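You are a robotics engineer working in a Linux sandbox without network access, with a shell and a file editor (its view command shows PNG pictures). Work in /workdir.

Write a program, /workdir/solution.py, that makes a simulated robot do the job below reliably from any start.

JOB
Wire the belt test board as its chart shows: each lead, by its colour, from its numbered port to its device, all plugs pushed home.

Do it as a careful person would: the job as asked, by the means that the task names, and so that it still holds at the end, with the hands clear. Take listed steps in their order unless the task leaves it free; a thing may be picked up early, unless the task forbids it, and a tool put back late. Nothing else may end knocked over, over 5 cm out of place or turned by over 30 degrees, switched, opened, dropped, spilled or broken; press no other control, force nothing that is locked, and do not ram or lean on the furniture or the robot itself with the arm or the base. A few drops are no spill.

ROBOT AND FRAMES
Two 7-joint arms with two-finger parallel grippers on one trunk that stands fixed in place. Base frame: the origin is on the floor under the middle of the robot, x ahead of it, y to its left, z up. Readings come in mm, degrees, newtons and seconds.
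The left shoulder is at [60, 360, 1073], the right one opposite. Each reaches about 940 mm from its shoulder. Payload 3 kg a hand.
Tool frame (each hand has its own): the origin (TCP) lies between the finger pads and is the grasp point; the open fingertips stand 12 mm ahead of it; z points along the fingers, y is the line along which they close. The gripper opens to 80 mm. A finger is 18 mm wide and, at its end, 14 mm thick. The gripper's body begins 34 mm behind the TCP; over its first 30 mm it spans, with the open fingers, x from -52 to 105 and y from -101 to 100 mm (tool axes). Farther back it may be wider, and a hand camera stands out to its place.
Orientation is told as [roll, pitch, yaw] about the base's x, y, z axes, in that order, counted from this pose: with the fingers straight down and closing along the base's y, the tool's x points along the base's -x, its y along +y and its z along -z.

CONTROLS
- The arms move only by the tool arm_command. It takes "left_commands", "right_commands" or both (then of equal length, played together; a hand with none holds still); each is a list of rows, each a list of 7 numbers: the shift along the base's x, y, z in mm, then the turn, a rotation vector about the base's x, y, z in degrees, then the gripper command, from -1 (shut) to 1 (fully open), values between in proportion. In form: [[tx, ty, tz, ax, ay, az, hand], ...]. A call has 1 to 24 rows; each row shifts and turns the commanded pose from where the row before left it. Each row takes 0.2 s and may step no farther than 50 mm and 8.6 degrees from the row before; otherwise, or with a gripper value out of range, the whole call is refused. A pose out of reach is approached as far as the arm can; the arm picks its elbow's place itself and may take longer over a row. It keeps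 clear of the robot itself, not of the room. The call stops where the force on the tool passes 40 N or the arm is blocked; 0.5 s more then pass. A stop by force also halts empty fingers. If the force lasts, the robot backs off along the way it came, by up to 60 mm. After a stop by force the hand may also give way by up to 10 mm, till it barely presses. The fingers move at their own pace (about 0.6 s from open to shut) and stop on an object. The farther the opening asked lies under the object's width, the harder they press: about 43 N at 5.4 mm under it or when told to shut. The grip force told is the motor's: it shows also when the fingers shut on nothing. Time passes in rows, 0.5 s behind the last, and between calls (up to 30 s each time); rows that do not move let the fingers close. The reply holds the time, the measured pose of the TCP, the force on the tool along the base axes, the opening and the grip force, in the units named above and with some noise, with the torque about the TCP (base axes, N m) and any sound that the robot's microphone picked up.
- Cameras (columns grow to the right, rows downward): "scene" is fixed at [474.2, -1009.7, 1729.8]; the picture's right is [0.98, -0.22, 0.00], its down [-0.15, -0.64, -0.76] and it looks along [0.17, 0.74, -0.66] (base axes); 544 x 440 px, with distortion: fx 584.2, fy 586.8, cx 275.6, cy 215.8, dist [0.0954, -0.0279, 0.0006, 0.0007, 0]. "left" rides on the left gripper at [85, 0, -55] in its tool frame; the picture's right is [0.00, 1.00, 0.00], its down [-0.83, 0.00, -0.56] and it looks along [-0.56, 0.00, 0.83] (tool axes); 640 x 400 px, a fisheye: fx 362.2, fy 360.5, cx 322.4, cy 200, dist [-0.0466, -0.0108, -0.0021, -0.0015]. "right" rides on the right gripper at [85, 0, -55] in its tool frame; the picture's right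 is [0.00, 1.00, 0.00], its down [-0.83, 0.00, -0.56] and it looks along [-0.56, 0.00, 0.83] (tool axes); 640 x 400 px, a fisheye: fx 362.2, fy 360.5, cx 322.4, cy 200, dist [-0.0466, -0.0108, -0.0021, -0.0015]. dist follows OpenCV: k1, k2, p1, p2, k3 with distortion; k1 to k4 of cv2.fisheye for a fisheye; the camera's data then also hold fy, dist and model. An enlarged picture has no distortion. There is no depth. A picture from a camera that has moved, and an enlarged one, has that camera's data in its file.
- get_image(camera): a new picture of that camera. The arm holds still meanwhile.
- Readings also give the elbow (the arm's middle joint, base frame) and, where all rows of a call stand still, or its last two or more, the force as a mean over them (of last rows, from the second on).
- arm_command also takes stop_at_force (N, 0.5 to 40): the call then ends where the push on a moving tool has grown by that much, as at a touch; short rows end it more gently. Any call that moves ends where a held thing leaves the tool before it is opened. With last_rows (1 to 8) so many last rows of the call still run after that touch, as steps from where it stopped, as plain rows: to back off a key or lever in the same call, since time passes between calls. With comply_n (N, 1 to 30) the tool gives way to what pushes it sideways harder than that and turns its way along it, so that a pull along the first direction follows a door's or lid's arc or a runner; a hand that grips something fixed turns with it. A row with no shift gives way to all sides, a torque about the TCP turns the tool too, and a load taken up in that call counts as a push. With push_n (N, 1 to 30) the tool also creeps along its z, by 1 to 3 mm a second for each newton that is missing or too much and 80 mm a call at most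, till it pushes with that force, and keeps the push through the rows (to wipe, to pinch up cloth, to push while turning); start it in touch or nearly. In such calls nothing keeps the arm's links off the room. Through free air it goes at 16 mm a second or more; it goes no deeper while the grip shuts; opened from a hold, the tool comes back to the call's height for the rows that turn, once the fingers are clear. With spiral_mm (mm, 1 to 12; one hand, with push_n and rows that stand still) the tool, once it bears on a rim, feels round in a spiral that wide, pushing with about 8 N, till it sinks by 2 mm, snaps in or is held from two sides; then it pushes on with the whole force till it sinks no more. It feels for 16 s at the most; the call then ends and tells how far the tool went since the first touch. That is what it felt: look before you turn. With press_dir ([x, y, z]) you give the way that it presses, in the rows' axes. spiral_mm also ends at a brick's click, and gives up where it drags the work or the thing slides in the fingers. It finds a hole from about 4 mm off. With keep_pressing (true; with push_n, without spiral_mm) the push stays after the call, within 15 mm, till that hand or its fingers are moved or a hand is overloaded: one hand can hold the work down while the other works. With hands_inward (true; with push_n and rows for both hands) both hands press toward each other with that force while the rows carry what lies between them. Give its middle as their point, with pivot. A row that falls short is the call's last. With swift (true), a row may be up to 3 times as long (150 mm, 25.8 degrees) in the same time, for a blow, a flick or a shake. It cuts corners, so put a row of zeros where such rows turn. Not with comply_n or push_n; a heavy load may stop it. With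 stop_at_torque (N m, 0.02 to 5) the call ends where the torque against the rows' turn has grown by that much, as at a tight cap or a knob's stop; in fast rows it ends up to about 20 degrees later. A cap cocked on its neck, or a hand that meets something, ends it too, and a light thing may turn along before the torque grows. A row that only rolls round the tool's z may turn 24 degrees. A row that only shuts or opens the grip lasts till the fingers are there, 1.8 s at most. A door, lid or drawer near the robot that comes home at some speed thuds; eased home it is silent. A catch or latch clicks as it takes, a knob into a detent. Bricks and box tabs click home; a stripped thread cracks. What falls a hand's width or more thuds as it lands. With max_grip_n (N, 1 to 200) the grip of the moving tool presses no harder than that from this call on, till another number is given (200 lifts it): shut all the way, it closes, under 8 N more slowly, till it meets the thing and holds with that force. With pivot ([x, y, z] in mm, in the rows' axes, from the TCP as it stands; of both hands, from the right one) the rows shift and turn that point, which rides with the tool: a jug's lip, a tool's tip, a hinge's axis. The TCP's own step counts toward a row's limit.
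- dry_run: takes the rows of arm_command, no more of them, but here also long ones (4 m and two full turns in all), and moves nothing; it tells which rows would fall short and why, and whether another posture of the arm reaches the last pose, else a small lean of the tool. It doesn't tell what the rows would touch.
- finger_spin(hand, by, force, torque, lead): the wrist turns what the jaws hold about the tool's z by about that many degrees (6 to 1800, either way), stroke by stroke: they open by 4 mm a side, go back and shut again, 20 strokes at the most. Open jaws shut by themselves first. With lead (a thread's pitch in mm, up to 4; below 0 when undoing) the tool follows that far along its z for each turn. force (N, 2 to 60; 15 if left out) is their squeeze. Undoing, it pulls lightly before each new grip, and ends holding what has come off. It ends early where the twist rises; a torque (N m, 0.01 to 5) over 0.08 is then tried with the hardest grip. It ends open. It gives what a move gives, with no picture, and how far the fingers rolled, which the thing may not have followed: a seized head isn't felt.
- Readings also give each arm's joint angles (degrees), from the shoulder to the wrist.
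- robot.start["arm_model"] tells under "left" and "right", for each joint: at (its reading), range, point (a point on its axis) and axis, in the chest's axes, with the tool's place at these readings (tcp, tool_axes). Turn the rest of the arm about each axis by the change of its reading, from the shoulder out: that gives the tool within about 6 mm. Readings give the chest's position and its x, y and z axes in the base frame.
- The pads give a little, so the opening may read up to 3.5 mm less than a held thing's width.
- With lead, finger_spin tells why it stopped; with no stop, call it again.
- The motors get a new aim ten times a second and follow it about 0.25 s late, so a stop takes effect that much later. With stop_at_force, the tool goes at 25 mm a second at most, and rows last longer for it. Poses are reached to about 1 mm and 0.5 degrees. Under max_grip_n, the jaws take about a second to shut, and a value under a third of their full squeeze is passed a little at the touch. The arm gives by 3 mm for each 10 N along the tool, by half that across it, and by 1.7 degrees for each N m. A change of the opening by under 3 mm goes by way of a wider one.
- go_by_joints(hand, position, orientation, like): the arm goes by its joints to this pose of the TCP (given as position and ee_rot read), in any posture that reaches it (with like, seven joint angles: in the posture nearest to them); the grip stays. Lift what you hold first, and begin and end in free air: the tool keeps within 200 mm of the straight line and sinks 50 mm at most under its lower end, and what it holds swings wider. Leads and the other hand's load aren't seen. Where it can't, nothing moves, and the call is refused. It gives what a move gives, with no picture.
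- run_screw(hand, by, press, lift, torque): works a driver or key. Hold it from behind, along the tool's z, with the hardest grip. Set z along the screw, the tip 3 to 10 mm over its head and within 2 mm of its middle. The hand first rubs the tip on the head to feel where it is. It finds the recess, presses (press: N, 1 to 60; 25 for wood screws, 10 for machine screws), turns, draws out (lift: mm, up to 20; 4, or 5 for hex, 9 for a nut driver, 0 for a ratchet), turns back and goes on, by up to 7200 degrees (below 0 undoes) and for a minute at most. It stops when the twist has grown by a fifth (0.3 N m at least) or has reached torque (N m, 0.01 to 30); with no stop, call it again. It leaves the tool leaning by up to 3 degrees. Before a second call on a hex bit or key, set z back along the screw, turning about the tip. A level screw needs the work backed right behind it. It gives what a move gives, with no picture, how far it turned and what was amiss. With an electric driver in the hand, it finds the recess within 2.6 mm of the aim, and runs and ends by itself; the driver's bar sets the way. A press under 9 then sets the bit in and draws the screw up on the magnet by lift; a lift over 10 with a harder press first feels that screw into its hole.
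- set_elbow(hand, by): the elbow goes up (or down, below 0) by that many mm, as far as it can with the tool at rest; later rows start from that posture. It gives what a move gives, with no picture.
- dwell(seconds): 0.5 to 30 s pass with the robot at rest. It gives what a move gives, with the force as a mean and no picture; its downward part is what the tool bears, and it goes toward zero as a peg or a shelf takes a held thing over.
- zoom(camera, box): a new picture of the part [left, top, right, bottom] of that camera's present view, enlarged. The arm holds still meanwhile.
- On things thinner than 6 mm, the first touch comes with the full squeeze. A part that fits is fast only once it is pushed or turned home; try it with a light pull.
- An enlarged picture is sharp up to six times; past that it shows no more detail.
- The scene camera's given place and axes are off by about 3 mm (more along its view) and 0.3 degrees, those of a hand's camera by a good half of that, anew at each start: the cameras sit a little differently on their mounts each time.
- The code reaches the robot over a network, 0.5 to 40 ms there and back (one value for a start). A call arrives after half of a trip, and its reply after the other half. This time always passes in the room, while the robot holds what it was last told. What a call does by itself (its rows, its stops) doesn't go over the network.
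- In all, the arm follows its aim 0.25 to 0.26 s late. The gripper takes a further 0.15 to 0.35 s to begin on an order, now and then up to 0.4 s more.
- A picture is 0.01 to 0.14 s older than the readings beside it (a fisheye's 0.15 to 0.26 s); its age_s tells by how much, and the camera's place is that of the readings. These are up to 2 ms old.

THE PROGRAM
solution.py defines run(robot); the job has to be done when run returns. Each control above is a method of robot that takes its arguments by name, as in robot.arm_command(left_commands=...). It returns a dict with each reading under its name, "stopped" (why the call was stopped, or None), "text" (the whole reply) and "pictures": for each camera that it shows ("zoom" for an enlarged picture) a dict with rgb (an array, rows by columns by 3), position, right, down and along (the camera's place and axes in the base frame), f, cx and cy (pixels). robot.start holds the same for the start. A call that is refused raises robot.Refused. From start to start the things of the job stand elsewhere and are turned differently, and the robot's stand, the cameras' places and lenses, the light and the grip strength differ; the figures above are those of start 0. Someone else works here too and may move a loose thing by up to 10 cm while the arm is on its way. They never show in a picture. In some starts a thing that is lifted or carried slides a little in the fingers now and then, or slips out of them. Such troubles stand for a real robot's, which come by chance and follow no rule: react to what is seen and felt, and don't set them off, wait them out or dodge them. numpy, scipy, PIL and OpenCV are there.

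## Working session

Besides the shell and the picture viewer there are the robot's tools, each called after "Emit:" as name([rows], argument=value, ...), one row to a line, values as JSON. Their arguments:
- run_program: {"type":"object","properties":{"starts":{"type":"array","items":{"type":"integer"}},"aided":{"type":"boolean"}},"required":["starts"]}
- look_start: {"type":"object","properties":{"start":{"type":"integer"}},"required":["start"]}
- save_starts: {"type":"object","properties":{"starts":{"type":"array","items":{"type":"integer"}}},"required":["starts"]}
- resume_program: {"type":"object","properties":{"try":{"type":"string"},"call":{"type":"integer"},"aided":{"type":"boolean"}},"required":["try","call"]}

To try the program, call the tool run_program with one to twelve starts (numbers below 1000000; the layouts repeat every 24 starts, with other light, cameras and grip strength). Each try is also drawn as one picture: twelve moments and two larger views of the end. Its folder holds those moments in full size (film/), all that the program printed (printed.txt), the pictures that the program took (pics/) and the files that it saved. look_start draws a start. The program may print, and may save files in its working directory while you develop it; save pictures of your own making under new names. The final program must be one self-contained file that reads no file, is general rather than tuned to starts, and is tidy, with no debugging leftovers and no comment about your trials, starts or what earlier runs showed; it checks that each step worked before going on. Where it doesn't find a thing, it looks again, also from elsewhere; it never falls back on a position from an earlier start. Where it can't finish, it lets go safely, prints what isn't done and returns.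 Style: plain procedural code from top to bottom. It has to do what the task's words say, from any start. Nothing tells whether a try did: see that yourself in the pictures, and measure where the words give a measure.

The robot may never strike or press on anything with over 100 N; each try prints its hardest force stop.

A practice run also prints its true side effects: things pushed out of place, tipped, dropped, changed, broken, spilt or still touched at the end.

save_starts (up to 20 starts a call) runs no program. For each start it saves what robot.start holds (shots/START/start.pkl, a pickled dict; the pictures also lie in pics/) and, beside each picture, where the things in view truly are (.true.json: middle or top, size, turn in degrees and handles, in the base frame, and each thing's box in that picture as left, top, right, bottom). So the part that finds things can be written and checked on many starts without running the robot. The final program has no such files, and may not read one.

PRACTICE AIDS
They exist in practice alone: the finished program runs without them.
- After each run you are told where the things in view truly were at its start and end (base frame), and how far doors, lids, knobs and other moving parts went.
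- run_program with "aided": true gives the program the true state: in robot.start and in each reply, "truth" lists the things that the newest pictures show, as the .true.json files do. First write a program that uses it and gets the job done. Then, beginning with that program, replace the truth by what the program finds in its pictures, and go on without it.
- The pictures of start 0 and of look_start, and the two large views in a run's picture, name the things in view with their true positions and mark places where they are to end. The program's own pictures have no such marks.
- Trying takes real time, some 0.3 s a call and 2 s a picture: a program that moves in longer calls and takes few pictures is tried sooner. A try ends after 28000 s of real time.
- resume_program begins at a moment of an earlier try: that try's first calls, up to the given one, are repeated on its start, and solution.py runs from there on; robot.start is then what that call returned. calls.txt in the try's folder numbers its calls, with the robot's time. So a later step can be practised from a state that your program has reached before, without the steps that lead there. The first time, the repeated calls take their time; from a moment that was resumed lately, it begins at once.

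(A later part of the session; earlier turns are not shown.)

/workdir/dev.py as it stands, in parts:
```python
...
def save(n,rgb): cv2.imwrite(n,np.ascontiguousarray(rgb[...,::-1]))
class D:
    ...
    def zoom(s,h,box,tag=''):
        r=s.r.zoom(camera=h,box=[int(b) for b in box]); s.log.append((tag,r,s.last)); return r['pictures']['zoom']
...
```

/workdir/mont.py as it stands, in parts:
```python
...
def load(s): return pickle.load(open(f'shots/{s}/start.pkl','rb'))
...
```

Emit:
run_program(starts=[204,205,206,207,208,209,210,211,212,213,214,215])

```text
start 204: the program ran to its end; ended at 1057 s after 618 calls; force stops 0; side effects: none; picture: runs/056_start204/film.png
truly, at the start (base frame, mm): yellow lead middle [759.0, 291.0, 774.0]; yellow plug middle [698.0, 176.0, 747.0], turned 164.0 degrees; yellow plug middle [736.0, 158.0, 747.0], turned 159.0 degrees; green lead middle [564.0, -344.0, 743.0]; green plug middle [577.0, -201.0, 747.0], turned 122.0 degrees; green plug middle [623.0, -214.0, 747.0], turned -14.0 degrees; orange lead middle [665.0, 402.0, 743.0]; orange plug middle [603.0, 273.0, 747.0], turned -15.0 degrees; orange plug middle [649.0, 260.0, 747.0], turned 163.0 degrees; blue lead middle [748.0, -394.0, 743.0]; blue plug middle [686.0, -267.0, 747.0], turned -160.0 degrees; blue plug middle [731.0, -250.0, 747.0], turned -161.0 degrees; purple lead middle [673.0, 90.0, 743.0]; purple plug middle [694.0, -51.0, 747.0], turned 17.0 degrees; purple plug middle [740.0, -37.0, 747.0], turned -164.0 degrees
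truly, at the end (base frame, mm): yellow lead middle [668.0, -40.0, 777.0]; yellow plug middle [770.0, 84.0, 792.0], turned -93.0 degrees; yellow plug middle [770.0, -175.0, 792.0], turned 90.0 degrees; green lead middle [666.0, 188.0, 775.0]; green plug middle [770.0, 42.0, 792.0], turned 90.0 degrees; green plug middle [770.0, 335.0, 792.0], turned -90.0 degrees; orange lead middle [678.0, -172.0, 773.0]; orange plug middle [770.0, 0.0, 792.0], turned 101.0 degrees; orange plug middle [770.0, -345.0, 791.0], turned -96.0 degrees; blue lead middle [657.0, 82.0, 777.0]; blue plug middle [770.0, -42.0, 792.0], turned -90.0 degrees; blue plug middle [770.0, 210.0, 792.0], turned -90.0 degrees; purple lead middle [639.0, -167.0, 761.0]; purple plug middle [770.0, -255.0, 792.0], turned 89.0 degrees; purple plug middle [770.0, -84.0, 792.0], turned 91.0 degrees
All leads are wired as the chart shows, and all plugs were seen to be home.

start 205: the program ran to its end; ended at 794 s after 492 calls; force stops 0; side effects: none; picture: runs/056_start205/film.png
truly, at the start (base frame, mm): yellow lead middle [708.0, 298.0, 743.0]; yellow plug middle [682.0, 157.0, 747.0], turned -1.0 degrees; yellow plug middle [729.0, 156.0, 747.0], turned 179.0 degrees; green lead middle [567.0, -320.0, 743.0]; green plug middle [578.0, -177.0, 747.0], turned -12.0 degrees; green plug middle [624.0, -188.0, 747.0], turned -13.0 degrees; orange lead middle [570.0, 384.0, 743.0]; orange plug middle [592.0, 243.0, 747.0], turned 20.0 degrees; orange plug middle [637.0, 258.0, 747.0], turned -162.0 degrees; blue lead middle [704.0, -365.0, 743.0]; blue plug middle [677.0, -225.0, 747.0], turned -179.0 degrees; blue plug middle [725.0, -223.0, 747.0], turned -180.0 degrees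; purple lead middle [675.0, 114.0, 743.0]; purple plug middle [662.0, 0.0, 747.0], turned -29.0 degrees; purple plug middle [704.0, -23.0, 747.0], turned 150.0 degrees
truly, at the end (base frame, mm): yellow lead middle [669.0, -45.0, 772.0]; yellow plug middle [770.0, 84.0, 792.0], turned -91.0 degrees; yellow plug middle [770.0, -175.0, 792.0], turned 89.0 degrees; green lead middle [664.0, 188.0, 775.0]; green plug middle [770.0, 42.0, 792.0], turned -90.0 degrees; green plug middle [770.0, 335.0, 793.0], turned -98.0 degrees; orange lead middle [680.0, -173.0, 775.0]; orange plug middle [770.0, 0.0, 792.0], turned 91.0 degrees; orange plug middle [770.0, -345.0, 792.0], turned 89.0 degrees; blue lead middle [658.0, 82.0, 778.0]; blue plug middle [770.0, -42.0, 792.0], turned -90.0 degrees; blue plug middle [770.0, 209.0, 792.0], turned 100.0 degrees; purple lead middle [647.0, -198.0, 765.0]; purple plug middle [770.0, -255.0, 792.0], turned 90.0 degrees; purple plug middle [770.0, -84.0, 792.0], turned -94.0 degrees
All leads are wired as the chart shows, and all plugs were seen to be home.

start 206: the program ran to its end; ended at 903 s after 563 calls; force stops 0; side effects: none; picture: runs/056_start206/film.png
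truly, at the start (base frame, mm): yellow lead middle [695.0, 239.0, 743.0]; yellow plug middle [680.0, 97.0, 747.0], turned 4.0 degrees; yellow plug middle [727.0, 99.0, 747.0], turned -177.0 degrees; green lead middle [656.0, -368.0, 743.0]; green plug middle [588.0, -242.0, 747.0], turned 27.0 degrees; green plug middle [633.0, -226.0, 747.0], turned 20.0 degrees; orange lead middle [612.0, 380.0, 743.0]; orange plug middle [585.0, 239.0, 747.0], turned 0.0 degrees; orange plug middle [633.0, 238.0, 747.0], turned 178.0 degrees; blue lead middle [757.0, -398.0, 744.0]; blue plug middle [697.0, -277.0, 747.0], turned -151.0 degrees; blue plug middle [739.0, -254.0, 747.0], turned -152.0 degrees; purple lead middle [594.0, 93.0, 743.0]; purple plug middle [606.0, -50.0, 747.0], turned 15.0 degrees; purple plug middle [652.0, -38.0, 747.0], turned -166.0 degrees
truly, at the end (base frame, mm): yellow lead middle [669.0, -45.0, 771.0]; yellow plug middle [770.0, 84.0, 792.0], turned 93.0 degrees; yellow plug middle [770.0, -175.0, 792.0], turned 92.0 degrees; green lead middle [665.0, 189.0, 774.0]; green plug middle [770.0, 42.0, 792.0], turned 89.0 degrees; green plug middle [770.0, 335.0, 792.0], turned -90.0 degrees; orange lead middle [678.0, -172.0, 775.0]; orange plug middle [770.0, 0.0, 792.0], turned 113.0 degrees; orange plug middle [770.0, -344.0, 791.0], turned 110.0 degrees; blue lead middle [657.0, 82.0, 778.0]; blue plug middle [770.0, -42.0, 792.0], turned -92.0 degrees; blue plug middle [770.0, 210.0, 792.0], turned -85.0 degrees; purple lead middle [638.0, -167.0, 763.0]; purple plug middle [770.0, -255.0, 792.0], turned 98.0 degrees; purple plug middle [770.0, -84.0, 792.0], turned 92.0 degrees
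All leads are wired as the chart shows, and all plugs were seen to be home.

start 207: the program ran to its end; ended at 1440 s after 826 calls; force stops 0; side effects: none; picture: runs/056_start207/film.png
truly, at the start (base frame, mm): yellow lead middle [745.0, 247.0, 745.0]; yellow plug middle [700.0, 117.0, 747.0], turned -17.0 degrees; yellow plug middle [745.0, 103.0, 747.0], turned 162.0 degrees; green lead middle [567.0, -320.0, 743.0]; green plug middle [572.0, -177.0, 747.0], turned -8.0 degrees; green plug middle [619.0, -186.0, 747.0], turned -11.0 degrees; orange lead middle [690.0, 424.0, 743.0]; orange plug middle [651.0, 286.0, 747.0], turned -5.0 degrees; orange plug middle [698.0, 281.0, 747.0], turned 173.0 degrees; blue lead middle [716.0, -356.0, 743.0]; blue plug middle [676.0, -219.0, 747.0], turned -173.0 degrees; blue plug middle [723.0, -213.0, 747.0], turned -174.0 degrees; purple lead middle [557.0, 29.0, 742.0]; purple plug middle [605.0, -107.0, 747.0], turned -151.0 degrees; purple plug middle [647.0, -83.0, 747.0], turned -151.0 degrees
truly, at the end (base frame, mm): yellow lead middle [671.0, -42.0, 773.0]; yellow plug middle [770.0, 84.0, 792.0], turned -96.0 degrees; yellow plug middle [770.0, -175.0, 792.0], turned 92.0 degrees; green lead middle [658.0, 189.0, 769.0]; green plug middle [770.0, 42.0, 792.0], turned 88.0 degrees; green plug middle [770.0, 335.0, 792.0], turned 91.0 degrees; orange lead middle [678.0, -174.0, 769.0]; orange plug middle [770.0, 0.0, 792.0], turned -107.0 degrees; orange plug middle [770.0, -345.0, 791.0], turned 82.0 degrees; blue lead middle [679.0, 120.0, 776.0]; blue plug middle [769.0, -41.0, 792.0], turned -94.0 degrees; blue plug middle [770.0, 210.0, 792.0], turned 89.0 degrees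; purple lead middle [648.0, -209.0, 775.0]; purple plug middle [771.0, -255.0, 792.0], turned -90.0 degrees; purple plug middle [770.0, -84.0, 792.0], turned 125.0 degrees
All leads are wired as the chart shows, and all plugs were seen to be home.

start 208: the program ran to its end; ended at 723 s after 452 calls; force stops 0; side effects: none; picture: runs/056_start208/film.png
truly, at the start (base frame, mm): yellow lead middle [649.0, 294.0, 743.0]; yellow plug middle [677.0, 154.0, 747.0], turned -162.0 degrees; yellow plug middle [722.0, 171.0, 747.0], turned -160.0 degrees; green lead middle [551.0, -386.0, 742.0]; green plug middle [576.0, -245.0, 747.0], turned -20.0 degrees; green plug middle [621.0, -261.0, 747.0], turned -20.0 degrees; orange lead middle [542.0, 328.0, 741.0]; orange plug middle [597.0, 195.0, 748.0], turned -150.0 degrees; orange plug middle [635.0, 220.0, 747.0], turned -151.0 degrees; blue lead middle [740.0, -379.0, 743.0]; blue plug middle [685.0, -249.0, 747.0], turned -164.0 degrees; blue plug middle [731.0, -235.0, 747.0], turned -164.0 degrees; purple lead middle [656.0, 85.0, 743.0]; purple plug middle [693.0, -51.0, 747.0], turned 20.0 degrees; purple plug middle [738.0, -35.0, 747.0], turned -160.0 degrees
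truly, at the end (base frame, mm): yellow lead middle [667.0, -94.0, 773.0]; yellow plug middle [770.0, 34.0, 792.0], turned -91.0 degrees; yellow plug middle [770.0, -225.0, 792.0], turned 92.0 degrees; green lead middle [664.0, 137.0, 775.0]; green plug middle [770.0, -8.0, 792.0], turned -86.0 degrees; green plug middle [770.0, 285.0, 793.0], turned -98.0 degrees; orange lead middle [670.0, -222.0, 775.0]; orange plug middle [770.0, -395.0, 792.0], turned -93.0 degrees; orange plug middle [770.0, -50.0, 792.0], turned 91.0 degrees; blue lead middle [653.0, 36.0, 779.0]; blue plug middle [770.0, -92.0, 792.0], turned 88.0 degrees; blue plug middle [770.0, 160.0, 792.0], turned -90.0 degrees; purple lead middle [638.0, -223.0, 764.0]; purple plug middle [770.0, -305.0, 792.0], turned -91.0 degrees; purple plug middle [770.0, -134.0, 792.0], turned 91.0 degrees
All leads are wired as the chart shows, and all plugs were seen to be home.

start 209: the program ran to its end; ended at 2578 s after 1564 calls; force stops 1, the hardest at 40 N; side effects: none; picture: runs/056_start209/film.png
truly, at the start (base frame, mm): yellow lead middle [762.0, 388.0, 743.0]; yellow plug middle [699.0, 272.0, 747.0], turned -34.0 degrees; yellow plug middle [738.0, 244.0, 747.0], turned 145.0 degrees; green lead middle [610.0, -329.0, 743.0]; green plug middle [568.0, -192.0, 747.0], turned 31.0 degrees; green plug middle [616.0, -186.0, 747.0], turned 8.0 degrees; orange lead middle [686.0, 241.0, 743.0]; orange plug middle [697.0, 150.0, 747.0], turned -33.0 degrees; orange plug middle [737.0, 123.0, 747.0], turned 146.0 degrees; blue lead middle [740.0, -364.0, 743.0]; blue plug middle [677.0, -239.0, 747.0], turned -157.0 degrees; blue plug middle [721.0, -220.0, 747.0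], turned -158.0 degrees; purple lead middle [611.0, 67.0, 743.0]; purple plug middle [573.0, -71.0, 747.0], turned -5.0 degrees; purple plug middle [620.0, -76.0, 747.0], turned 174.0 degrees
truly, at the end (base frame, mm): yellow lead middle [682.0, -76.0, 775.0]; yellow plug middle [770.0, 84.0, 792.0], turned -104.0 degrees; yellow plug middle [770.0, -175.0, 792.0], turned -71.0 degrees; green lead middle [706.0, 212.0, 827.0]; green plug middle [770.0, 42.0, 792.0], turned -90.0 degrees; green plug middle [769.0, 335.0, 793.0], turned 77.0 degrees; orange lead middle [685.0, -171.0, 777.0]; orange plug middle [770.0, 0.0, 792.0], turned 92.0 degrees; orange plug middle [770.0, -345.0, 792.0], turned -97.0 degrees; blue lead middle [658.0, 81.0, 778.0]; blue plug middle [770.0, -42.0, 792.0], turned -101.0 degrees; blue plug middle [770.0, 210.0, 792.0], turned -93.0 degrees; purple lead middle [642.0, -177.0, 760.0]; purple plug middle [770.0, -255.0, 792.0], turned 95.0 degrees; purple plug middle [770.0, -84.0, 792.0], turned 92.0 degrees
Stopped: not all plugs could be brought home
Not done: 1 of the green lead's plugs.

start 210: the program ran to its end; ended at 1074 s after 583 calls; force stops 0; side effects: none; picture: runs/056_start210/film.png
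truly, at the start (base frame, mm): yellow lead middle [692.0, 475.0, 743.0]; yellow plug middle [674.0, 333.0, 747.0], turned 3.0 degrees; yellow plug middle [721.0, 335.0, 747.0], turned -178.0 degrees; green lead middle [692.0, -325.0, 744.0]; green plug middle [696.0, -182.0, 747.0], turned 169.0 degrees; green plug middle [743.0, -191.0, 747.0], turned 169.0 degrees; orange lead middle [620.0, 504.0, 743.0]; orange plug middle [582.0, 366.0, 747.0], turned -5.0 degrees; orange plug middle [629.0, 361.0, 747.0], turned 174.0 degrees; blue lead middle [684.0, -221.0, 743.0]; blue plug middle [679.0, -78.0, 747.0], turned 172.0 degrees; blue plug middle [727.0, -84.0, 747.0], turned 171.0 degrees; purple lead middle [676.0, 155.0, 743.0]; purple plug middle [575.0, 53.0, 747.0], turned -35.0 degrees; purple plug middle [614.0, 25.0, 747.0], turned 144.0 degrees
truly, at the end (base frame, mm): yellow lead middle [671.0, 54.0, 769.0]; yellow plug middle [770.0, 184.0, 792.0], turned 96.0 degrees; yellow plug middle [770.0, -75.0, 792.0], turned 90.0 degrees; green lead middle [656.0, 286.0, 766.0]; green plug middle [770.0, 435.0, 792.0], turned -91.0 degrees; green plug middle [770.0, 142.0, 791.0], turned 51.0 degrees; orange lead middle [683.0, -72.0, 778.0]; orange plug middle [770.0, 100.0, 792.0], turned 93.0 degrees; orange plug middle [770.0, -245.0, 792.0], turned -92.0 degrees; blue lead middle [655.0, 179.0, 767.0]; blue plug middle [770.0, 58.0, 792.0], turned 102.0 degrees; blue plug middle [770.0, 310.0, 792.0], turned -91.0 degrees; purple lead middle [638.0, -65.0, 764.0]; purple plug middle [770.0, -155.0, 792.0], turned -107.0 degrees; purple plug middle [770.0, 16.0, 792.0], turned 92.0 degrees
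All leads are wired as the chart shows, and all plugs were seen to be home.

start 211: the program ran to its end; ended at 791 s after 500 calls; force stops 0; side effects: none; picture: runs/056_start211/film.png
truly, at the start (base frame, mm): yellow lead middle [629.0, 354.0, 743.0]; yellow plug middle [697.0, 227.0, 747.0], turned 39.0 degrees; yellow plug middle [735.0, 257.0, 747.0], turned -143.0 degrees; green lead middle [564.0, -341.0, 743.0]; green plug middle [584.0, -199.0, 747.0], turned -17.0 degrees; green plug middle [629.0, -214.0, 747.0], turned -18.0 degrees; orange lead middle [696.0, 259.0, 749.0]; orange plug middle [681.0, 120.0, 747.0], turned 2.0 degrees; orange plug middle [729.0, 121.0, 747.0], turned -179.0 degrees; blue lead middle [740.0, -355.0, 743.0]; blue plug middle [686.0, -224.0, 747.0], turned -164.0 degrees; blue plug middle [731.0, -211.0, 747.0], turned -165.0 degrees; purple lead middle [618.0, 51.0, 743.0]; purple plug middle [619.0, -92.0, 747.0], turned 10.0 degrees; purple plug middle [666.0, -84.0, 747.0], turned -171.0 degrees
truly, at the end (base frame, mm): yellow lead middle [665.0, -45.0, 774.0]; yellow plug middle [770.0, 84.0, 792.0], turned -91.0 degrees; green lead middle [666.0, 188.0, 775.0]; green plug middle [770.0, 42.0, 792.0], turned -128.0 degrees; green plug middle [770.0, 335.0, 792.0], turned -90.0 degrees; orange lead middle [667.0, -172.0, 774.0]; orange plug middle [770.0, -345.0, 792.0], turned -96.0 degrees; orange plug middle [770.0, 0.0, 792.0], turned 91.0 degrees; blue lead middle [657.0, 83.0, 777.0]; blue plug middle [770.0, -42.0, 792.0], turned -90.0 degrees; blue plug middle [770.0, 210.0, 792.0], turned -91.0 degrees; purple lead middle [638.0, -166.0, 764.0]; purple plug middle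 [770.0, -255.0, 792.0], turned -97.0 degrees; purple plug middle [770.0, -84.0, 792.0], turned 90.0 degrees
All leads are wired as the chart shows, and all plugs were seen to be home.

start 212: the program ran to its end; ended at 808 s after 506 calls; force stops 0; side effects: none; picture: runs/056_start212/film.png
truly, at the start (base frame, mm): yellow lead middle [679.0, 325.0, 743.0]; yellow plug middle [695.0, 182.0, 747.0], turned 17.0 degrees; yellow plug middle [741.0, 196.0, 747.0], turned -164.0 degrees; green lead middle [572.0, -341.0, 744.0]; green plug middle [560.0, -192.0, 747.0], turned 171.0 degrees; green plug middle [607.0, -210.0, 748.0], turned -166.0 degrees; orange lead middle [581.0, 344.0, 743.0]; orange plug middle [565.0, 202.0, 747.0], turned 4.0 degrees; orange plug middle [613.0, 205.0, 747.0], turned -177.0 degrees; blue lead middle [626.0, -316.0, 744.0]; blue plug middle [651.0, -175.0, 747.0], turned -13.0 degrees; blue plug middle [693.0, -191.0, 747.0], turned -20.0 degrees; purple lead middle [579.0, 33.0, 743.0]; purple plug middle [597.0, -109.0, 747.0], turned 18.0 degrees; purple plug middle [643.0, -95.0, 747.0], turned -163.0 degrees
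truly, at the end (base frame, mm): yellow lead middle [669.0, -44.0, 771.0]; yellow plug middle [770.0, 84.0, 792.0], turned -93.0 degrees; green lead middle [655.0, 190.0, 778.0]; green plug middle [770.0, 42.0, 792.0], turned -83.0 degrees; green plug middle [770.0, 335.0, 792.0], turned -90.0 degrees; orange lead middle [670.0, -172.0, 774.0]; orange plug middle [770.0, -345.0, 792.0], turned -96.0 degrees; orange plug middle [770.0, 0.0, 792.0], turned 91.0 degrees; blue lead middle [741.0, 121.0, 789.0]; blue plug middle [770.0, 210.0, 792.0], turned -91.0 degrees; blue plug middle [770.0, -42.0, 792.0], turned 89.0 degrees; purple lead middle [638.0, -172.0, 763.0]; purple plug middle [770.0, -255.0, 792.0], turned -96.0 degrees; purple plug middle [770.0, -84.0, 792.0], turned 91.0 degrees
All leads are wired as the chart shows, and all plugs were seen to be home.

start 213: the program ran to its end; ended at 1024 s after 553 calls; force stops 0; side effects: wi blue lead a on the floor; wi blue lead b on the floor; picture: runs/056_start213/film.png
truly, at the start (base frame, mm): yellow lead middle [736.0, 263.0, 743.0]; yellow plug middle [685.0, 131.0, 747.0], turned -14.0 degrees; yellow plug middle [731.0, 119.0, 747.0], turned 166.0 degrees; green lead middle [703.0, -260.0, 743.0]; green plug middle [702.0, -116.0, 747.0], turned 170.0 degrees; green plug middle [749.0, -124.0, 747.0], turned -9.0 degrees; orange lead middle [584.0, 378.0, 743.0]; orange plug middle [573.0, 235.0, 747.0], turned 6.0 degrees; orange plug middle [621.0, 240.0, 747.0], turned -175.0 degrees; blue lead middle [665.0, -336.0, 744.0]; blue plug middle [677.0, -193.0, 747.0], turned -15.0 degrees; blue plug middle [724.0, -206.0, 747.0], turned -14.0 degrees; purple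 lead middle [643.0, 92.0, 743.0]; purple plug middle [652.0, -52.0, 747.0], turned 14.0 degrees; purple plug middle [699.0, -41.0, 747.0], turned -167.0 degrees
truly, at the end (base frame, mm): yellow lead middle [671.0, -45.0, 771.0]; yellow plug middle [770.0, 84.0, 792.0], turned -91.0 degrees; yellow plug middle [770.0, -175.0, 792.0], turned 87.0 degrees; green lead middle [671.0, 187.0, 774.0]; green plug middle [770.0, 42.0, 792.0], turned -88.0 degrees; green plug middle [770.0, 335.0, 792.0], turned -91.0 degrees; orange lead middle [679.0, -173.0, 774.0]; orange plug middle [770.0, 0.0, 792.0], turned -90.0 degrees; orange plug middle [770.0, -345.0, 792.0], turned -91.0 degrees; blue lead middle [479.0, -437.0, 6.0]; blue plug middle [294.0, -315.0, 8.0], turned 70.0 degrees; blue plug middle [552.0, -650.0, 8.0], turned 20.0 degrees; purple lead middle [639.0, -166.0, 762.0]; purple plug middle [770.0, -255.0, 792.0], turned -97.0 degrees; purple plug middle [770.0, -84.0, 792.0], turned 92.0 degrees
Stopped: no loose plug could be found and reached
Not done: 2 of the blue lead's plugs.

start 214: the program ran to its end; ended at 859 s after 520 calls; force stops 0; side effects: none; picture: runs/056_start214/film.png
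truly, at the start (base frame, mm): yellow lead middle [650.0, 244.0, 748.0]; yellow plug middle [694.0, 109.0, 747.0], turned 28.0 degrees; yellow plug middle [735.0, 131.0, 747.0], turned -152.0 degrees; green lead middle [567.0, -337.0, 743.0]; green plug middle [578.0, -194.0, 747.0], turned -13.0 degrees; green plug middle [625.0, -206.0, 747.0], turned -13.0 degrees; orange lead middle [679.0, 336.0, 743.0]; orange plug middle [581.0, 231.0, 747.0], turned -33.0 degrees; orange plug middle [621.0, 204.0, 747.0], turned 146.0 degrees; blue lead middle [687.0, -367.0, 743.0]; blue plug middle [697.0, -224.0, 747.0], turned 166.0 degrees; blue plug middle [744.0, -235.0, 747.0], turned 165.0 degrees; purple lead middle [623.0, 120.0, 743.0]; purple plug middle [563.0, -2.0, 747.0], turned 3.0 degrees; purple plug middle [611.0, 0.0, 747.0], turned -178.0 degrees
truly, at the end (base frame, mm): yellow lead middle [678.0, -55.0, 777.0]; yellow plug middle [770.0, 84.0, 792.0], turned 94.0 degrees; yellow plug middle [770.0, -175.0, 792.0], turned 95.0 degrees; green lead middle [664.0, 188.0, 775.0]; green plug middle [770.0, 42.0, 792.0], turned -91.0 degrees; green plug middle [770.0, 335.0, 792.0], turned -91.0 degrees; orange lead middle [671.0, -164.0, 774.0]; orange plug middle [770.0, 0.0, 792.0], turned -115.0 degrees; orange plug middle [770.0, -345.0, 792.0], turned 92.0 degrees; blue lead middle [657.0, 81.0, 776.0]; blue plug middle [770.0, -42.0, 792.0], turned -85.0 degrees; blue plug middle [770.0, 210.0, 792.0], turned -87.0 degrees; purple lead middle [655.0, -150.0, 764.0]; purple plug middle [770.0, -255.0, 792.0], turned 92.0 degrees; purple plug middle [770.0, -84.0, 792.0], turned 91.0 degrees
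All leads are wired as the chart shows, and all plugs were seen to be home.

start 215: the program ran to its end; ended at 963 s after 572 calls; force stops 0; side effects: none; picture: runs/056_start215/film.png
truly, at the start (base frame, mm): yellow lead middle [741.0, 315.0, 743.0]; yellow plug middle [678.0, 188.0, 747.0], turned -20.0 degrees; yellow plug middle [722.0, 172.0, 747.0], turned 159.0 degrees; green lead middle [561.0, -430.0, 743.0]; green plug middle [572.0, -287.0, 747.0], turned 161.0 degrees; green plug middle [619.0, -299.0, 747.0], turned -14.0 degrees; orange lead middle [612.0, 359.0, 743.0]; orange plug middle [589.0, 218.0, 747.0], turned 1.0 degrees; orange plug middle [636.0, 218.0, 747.0], turned 180.0 degrees; blue lead middle [664.0, -415.0, 743.0]; blue plug middle [670.0, -272.0, 747.0], turned 168.0 degrees; blue plug middle [717.0, -282.0, 747.0], turned 167.0 degrees; purple lead middle [669.0, 74.0, 743.0]; purple plug middle [664.0, -66.0, 747.0], turned 0.0 degrees; purple plug middle [711.0, -66.0, 747.0], turned 180.0 degrees
truly, at the end (base frame, mm): yellow lead middle [669.0, -95.0, 771.0]; yellow plug middle [770.0, 34.0, 792.0], turned 91.0 degrees; yellow plug middle [770.0, -225.0, 792.0], turned 90.0 degrees; green lead middle [669.0, 138.0, 775.0]; green plug middle [770.0, -8.0, 792.0], turned -89.0 degrees; green plug middle [770.0, 285.0, 792.0], turned -89.0 degrees; orange lead middle [679.0, -222.0, 778.0]; orange plug middle [770.0, -50.0, 792.0], turned -91.0 degrees; orange plug middle [770.0, -395.0, 792.0], turned -99.0 degrees; blue lead middle [649.0, 37.0, 777.0]; blue plug middle [770.0, -92.0, 792.0], turned -87.0 degrees; blue plug middle [770.0, 160.0, 792.0], turned -90.0 degrees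; purple lead middle [638.0, -224.0, 764.0]; purple plug middle [770.0, -305.0, 792.0], turned -92.0 degrees; purple plug middle [770.0, -134.0, 792.0], turned 95.0 degrees
All leads are wired as the chart shows, and all plugs were seen to be home.
```

```bash
cd /workdir; python3 -c "
from PIL import Image, ImageDraw
import glob,json
fs=sorted(glob.glob('runs/056_start209/pics/*.png'),key=lambda f:int(f.split('/')[-1].split('_')[0]))
print(len(fs))
L=[f for f in fs if 'left' in f or 'zoom' in f][-16:]
R=[f for f in sorted(glob.glob('runs/056_start213/pics/*right.png')) if (lambda p:p[2]>1000 and p[1]<-200)(json.load(open(f[:-3]+'json'))['position'])][:16]
for name,S in (('va',L),('vb',R)):
    out=Image.new('RGB',(1600,1000))
    for i,f in enumerate(S):
        m=Image.open(f).convert('RGB').rotate(180).resize((400,250)); ImageDraw.Draw(m).text((4,4),f.split('/')[-1],fill=(255,0,0)); out.paste(m,(i%4*400,i//4*250))
    out.save(name+'.png')
"; awk '$4=="zoom"{printf "%s ",$2}' runs/056_start209/calls.txt; echo; tail -75 runs/056_start209/calls.txt | awk '{printf "%s:%s ",$2,substr($4,1,3)}'
```

```text
313
21.6 42.6 157.7 199.5 309.9 389.9 484.5 562.6 625.2 697.2 738.5 802.5 879.8 893.5 896.1 898.5 900.6 932.0 938.8 940.8 943.1 945.4 947.6 953.0 955.5 957.8 959.9 961.9 969.4 971.4 973.8 976.0 978.2 1036.7 1068.2 1105.3 1138.7 1174.1 1204.5 1238.7 1272.5 1309.3 1375.7 1406.9 1443.4 1476.7 1509.3 1539.7 1576.4 1640.9 1671.7 1704.9 1735.9 1769.3 1800.9 1837.6 1903.1 1933.9 1968.6 2002.5 2035.8 2101.6 2132.2 2168.2 2200.3 2232.9 2266.0 2299.6 2330.9 2364.9 2430.8 2460.8 2495.6 2529.6 2564.2 
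2448.1:get 2449.9:arm 2451.8:arm 2451.9:get 2454.2:arm 2454.3:get 2456.2:arm 2456.2:get 2458.0:arm 2460.7:arm 2460.8:zoo 2463.2:arm 2464.2:arm 2464.9:arm 2465.7:arm 2466.4:arm 2468.6:arm 2469.7:arm 2472.0:arm 2474.8:arm 2480.1:arm 2481.9:arm 2483.3:set 2488.3:arm 2493.8:arm 2495.6:arm 2495.6:zoo 2497.4:arm 2498.2:arm 2498.9:arm 2499.8:arm 2500.5:arm 2507.8:arm 2509.3:arm 2510.6:arm 2512.5:arm 2512.6:get 2514.9:arm 2515.0:get 2516.7:arm 2516.8:get 2518.7:arm 2520.7:arm 2520.7:get 2523.1:arm 2523.1:get 2525.1:arm 2525.1:get 2526.8:arm 2529.6:arm 2529.6:zoo 2532.2:arm 2533.2:arm 2533.9:arm 2534.7:arm 2535.4:arm 2536.1:arm 2538.4:arm 2539.6:arm 2541.9:arm 2544.7:arm 2550.0:arm 2551.3:arm 2552.2:set 2557.1:arm 2562.4:arm 2564.2:arm 2564.2:zoo 2566.1:arm 2566.8:arm 2570.9:arm 2572.3:arm 2573.7:arm 2574.8:arm 2577.8:arm 
```

View /workdir/runs/056_start209/film.png

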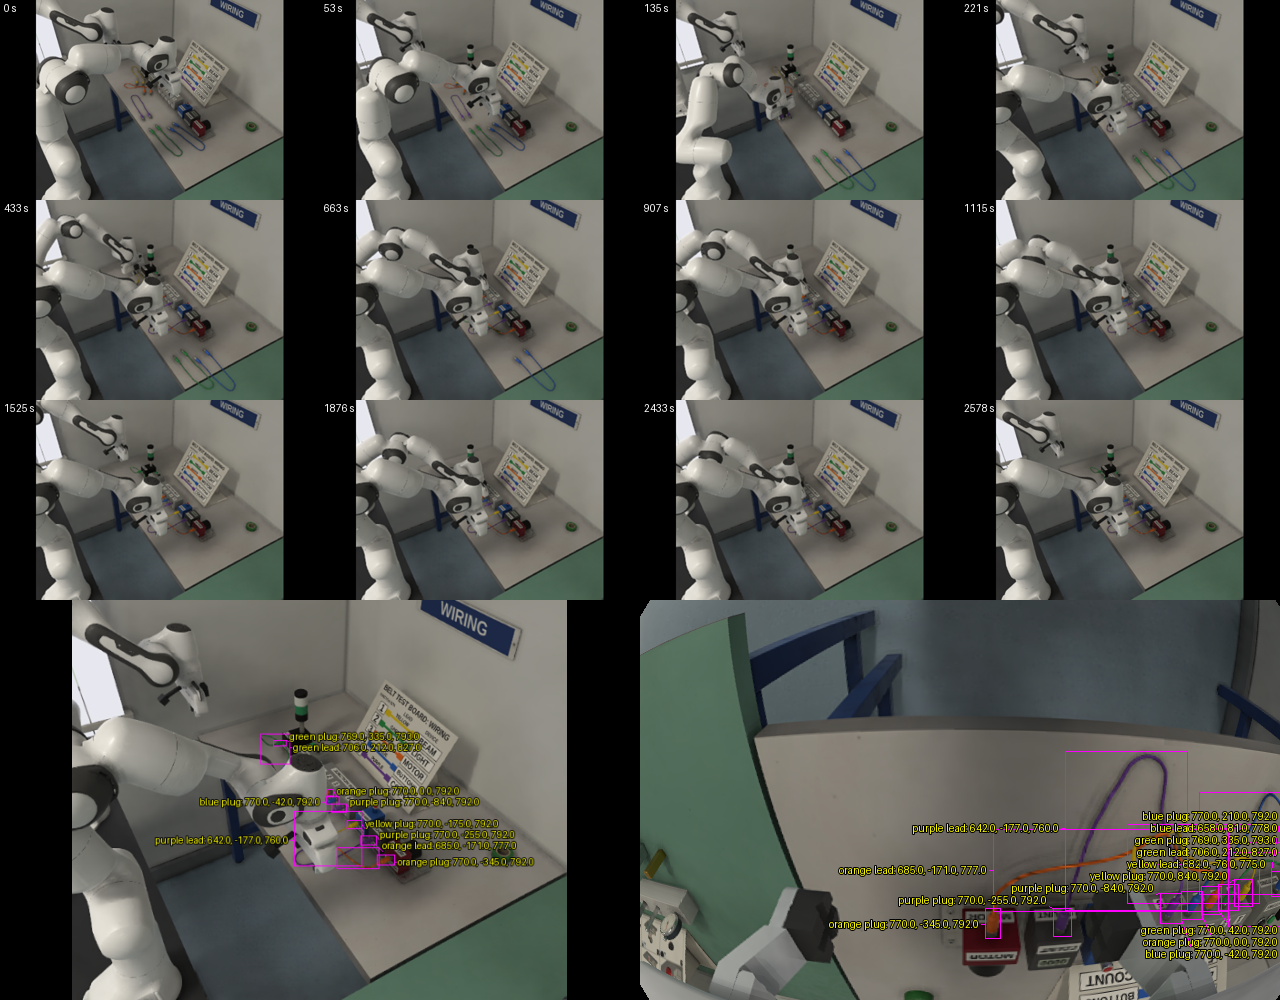

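View /workdir/va.png

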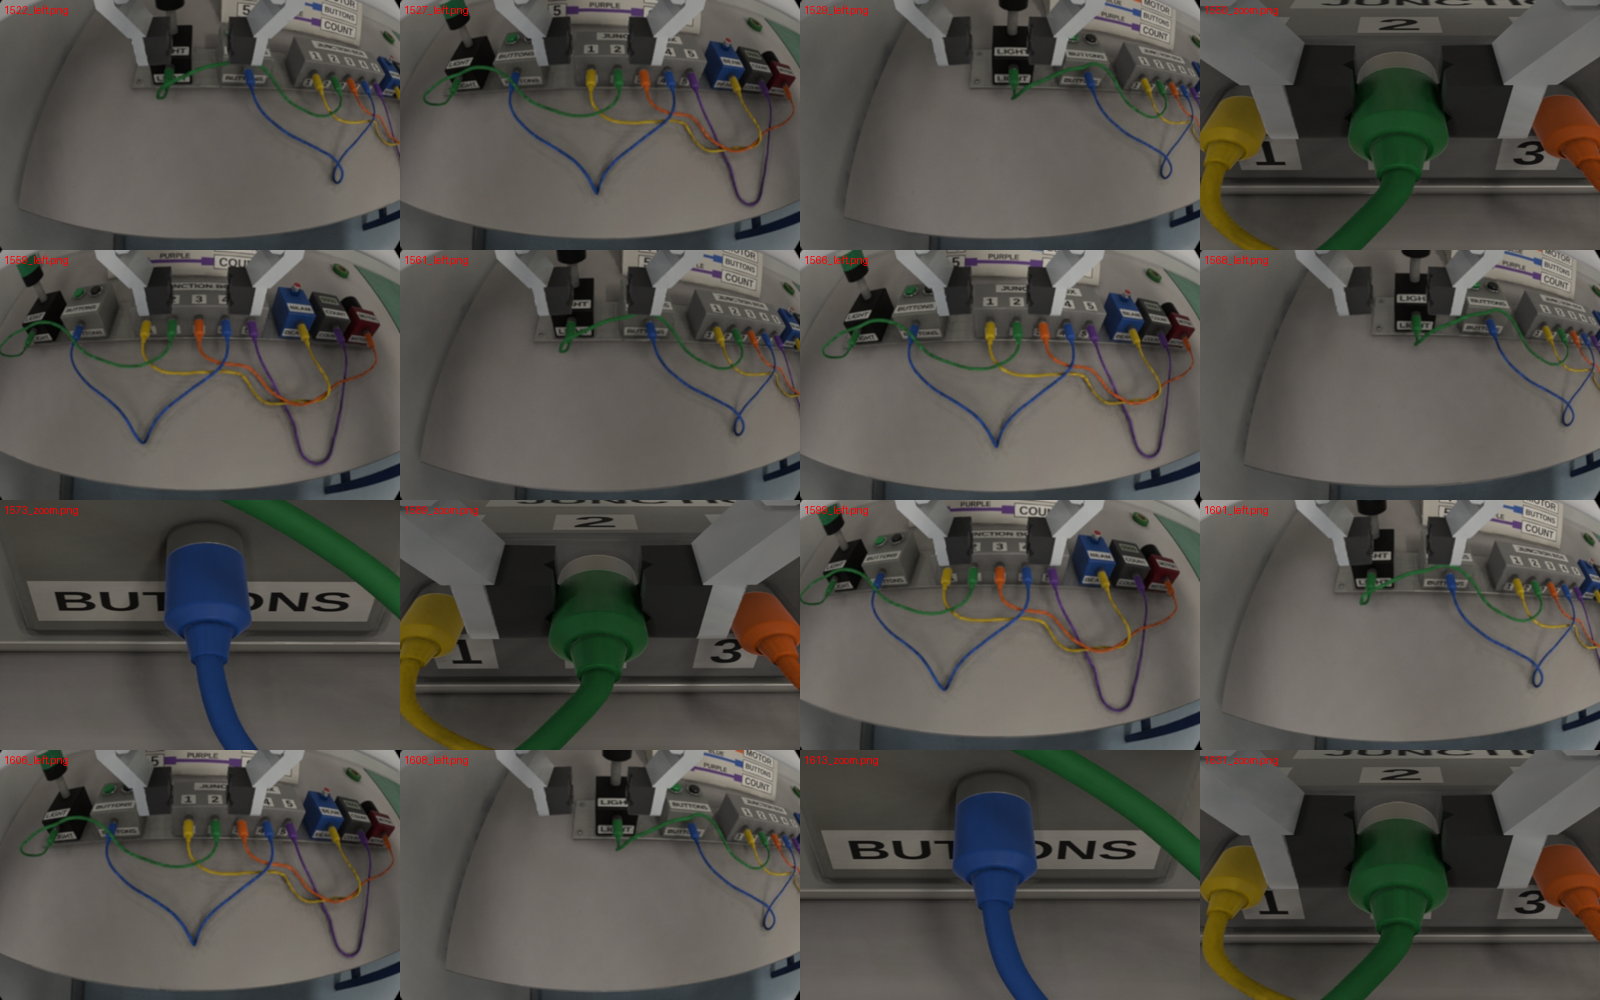

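View /workdir/vb.png

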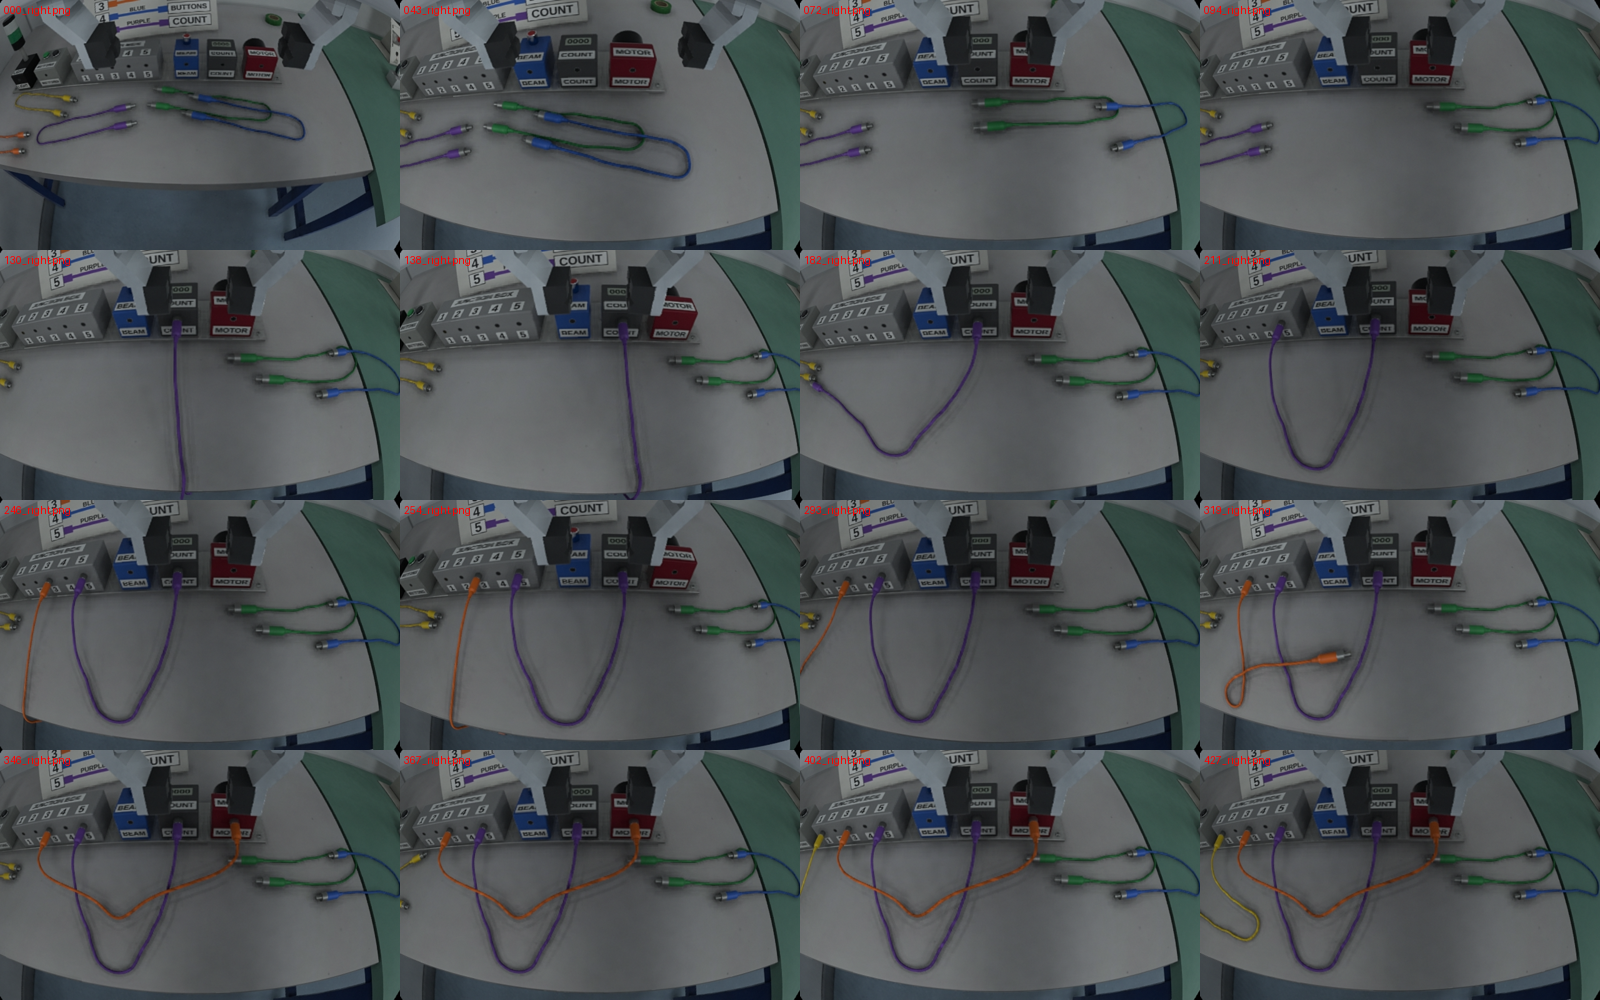

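```bash
cd /workdir; python3 -c "
from PIL import Image, ImageDraw
import glob,json
key=lambda f:int(f.split('/')[-1].split('_')[0])
Z=sorted(glob.glob('runs/056_start209/pics/*zoom.png'),key=key)
S=[Z[k] for k in (13,16,17,18,28,29,30,33)]
S+=[f for f in sorted(glob.glob('runs/056_start213/pics/*right.png'),key=key) if key(f)>427 and json.load(open(f[:-3]+'json'))['position'][1]<-200][:8]
out=Image.new('RGB',(1280,800))
for i,f in enumerate(S):
    m=Image.open(f).convert('RGB').rotate(180).resize((320,200)); ImageDraw.Draw(m).text((4,4),f.split('/')[-1],fill=(255,0,0)); out.paste(m,(i%4*320,i//4*200))
out.save('va.png')
"
```

```text
(no output)
```

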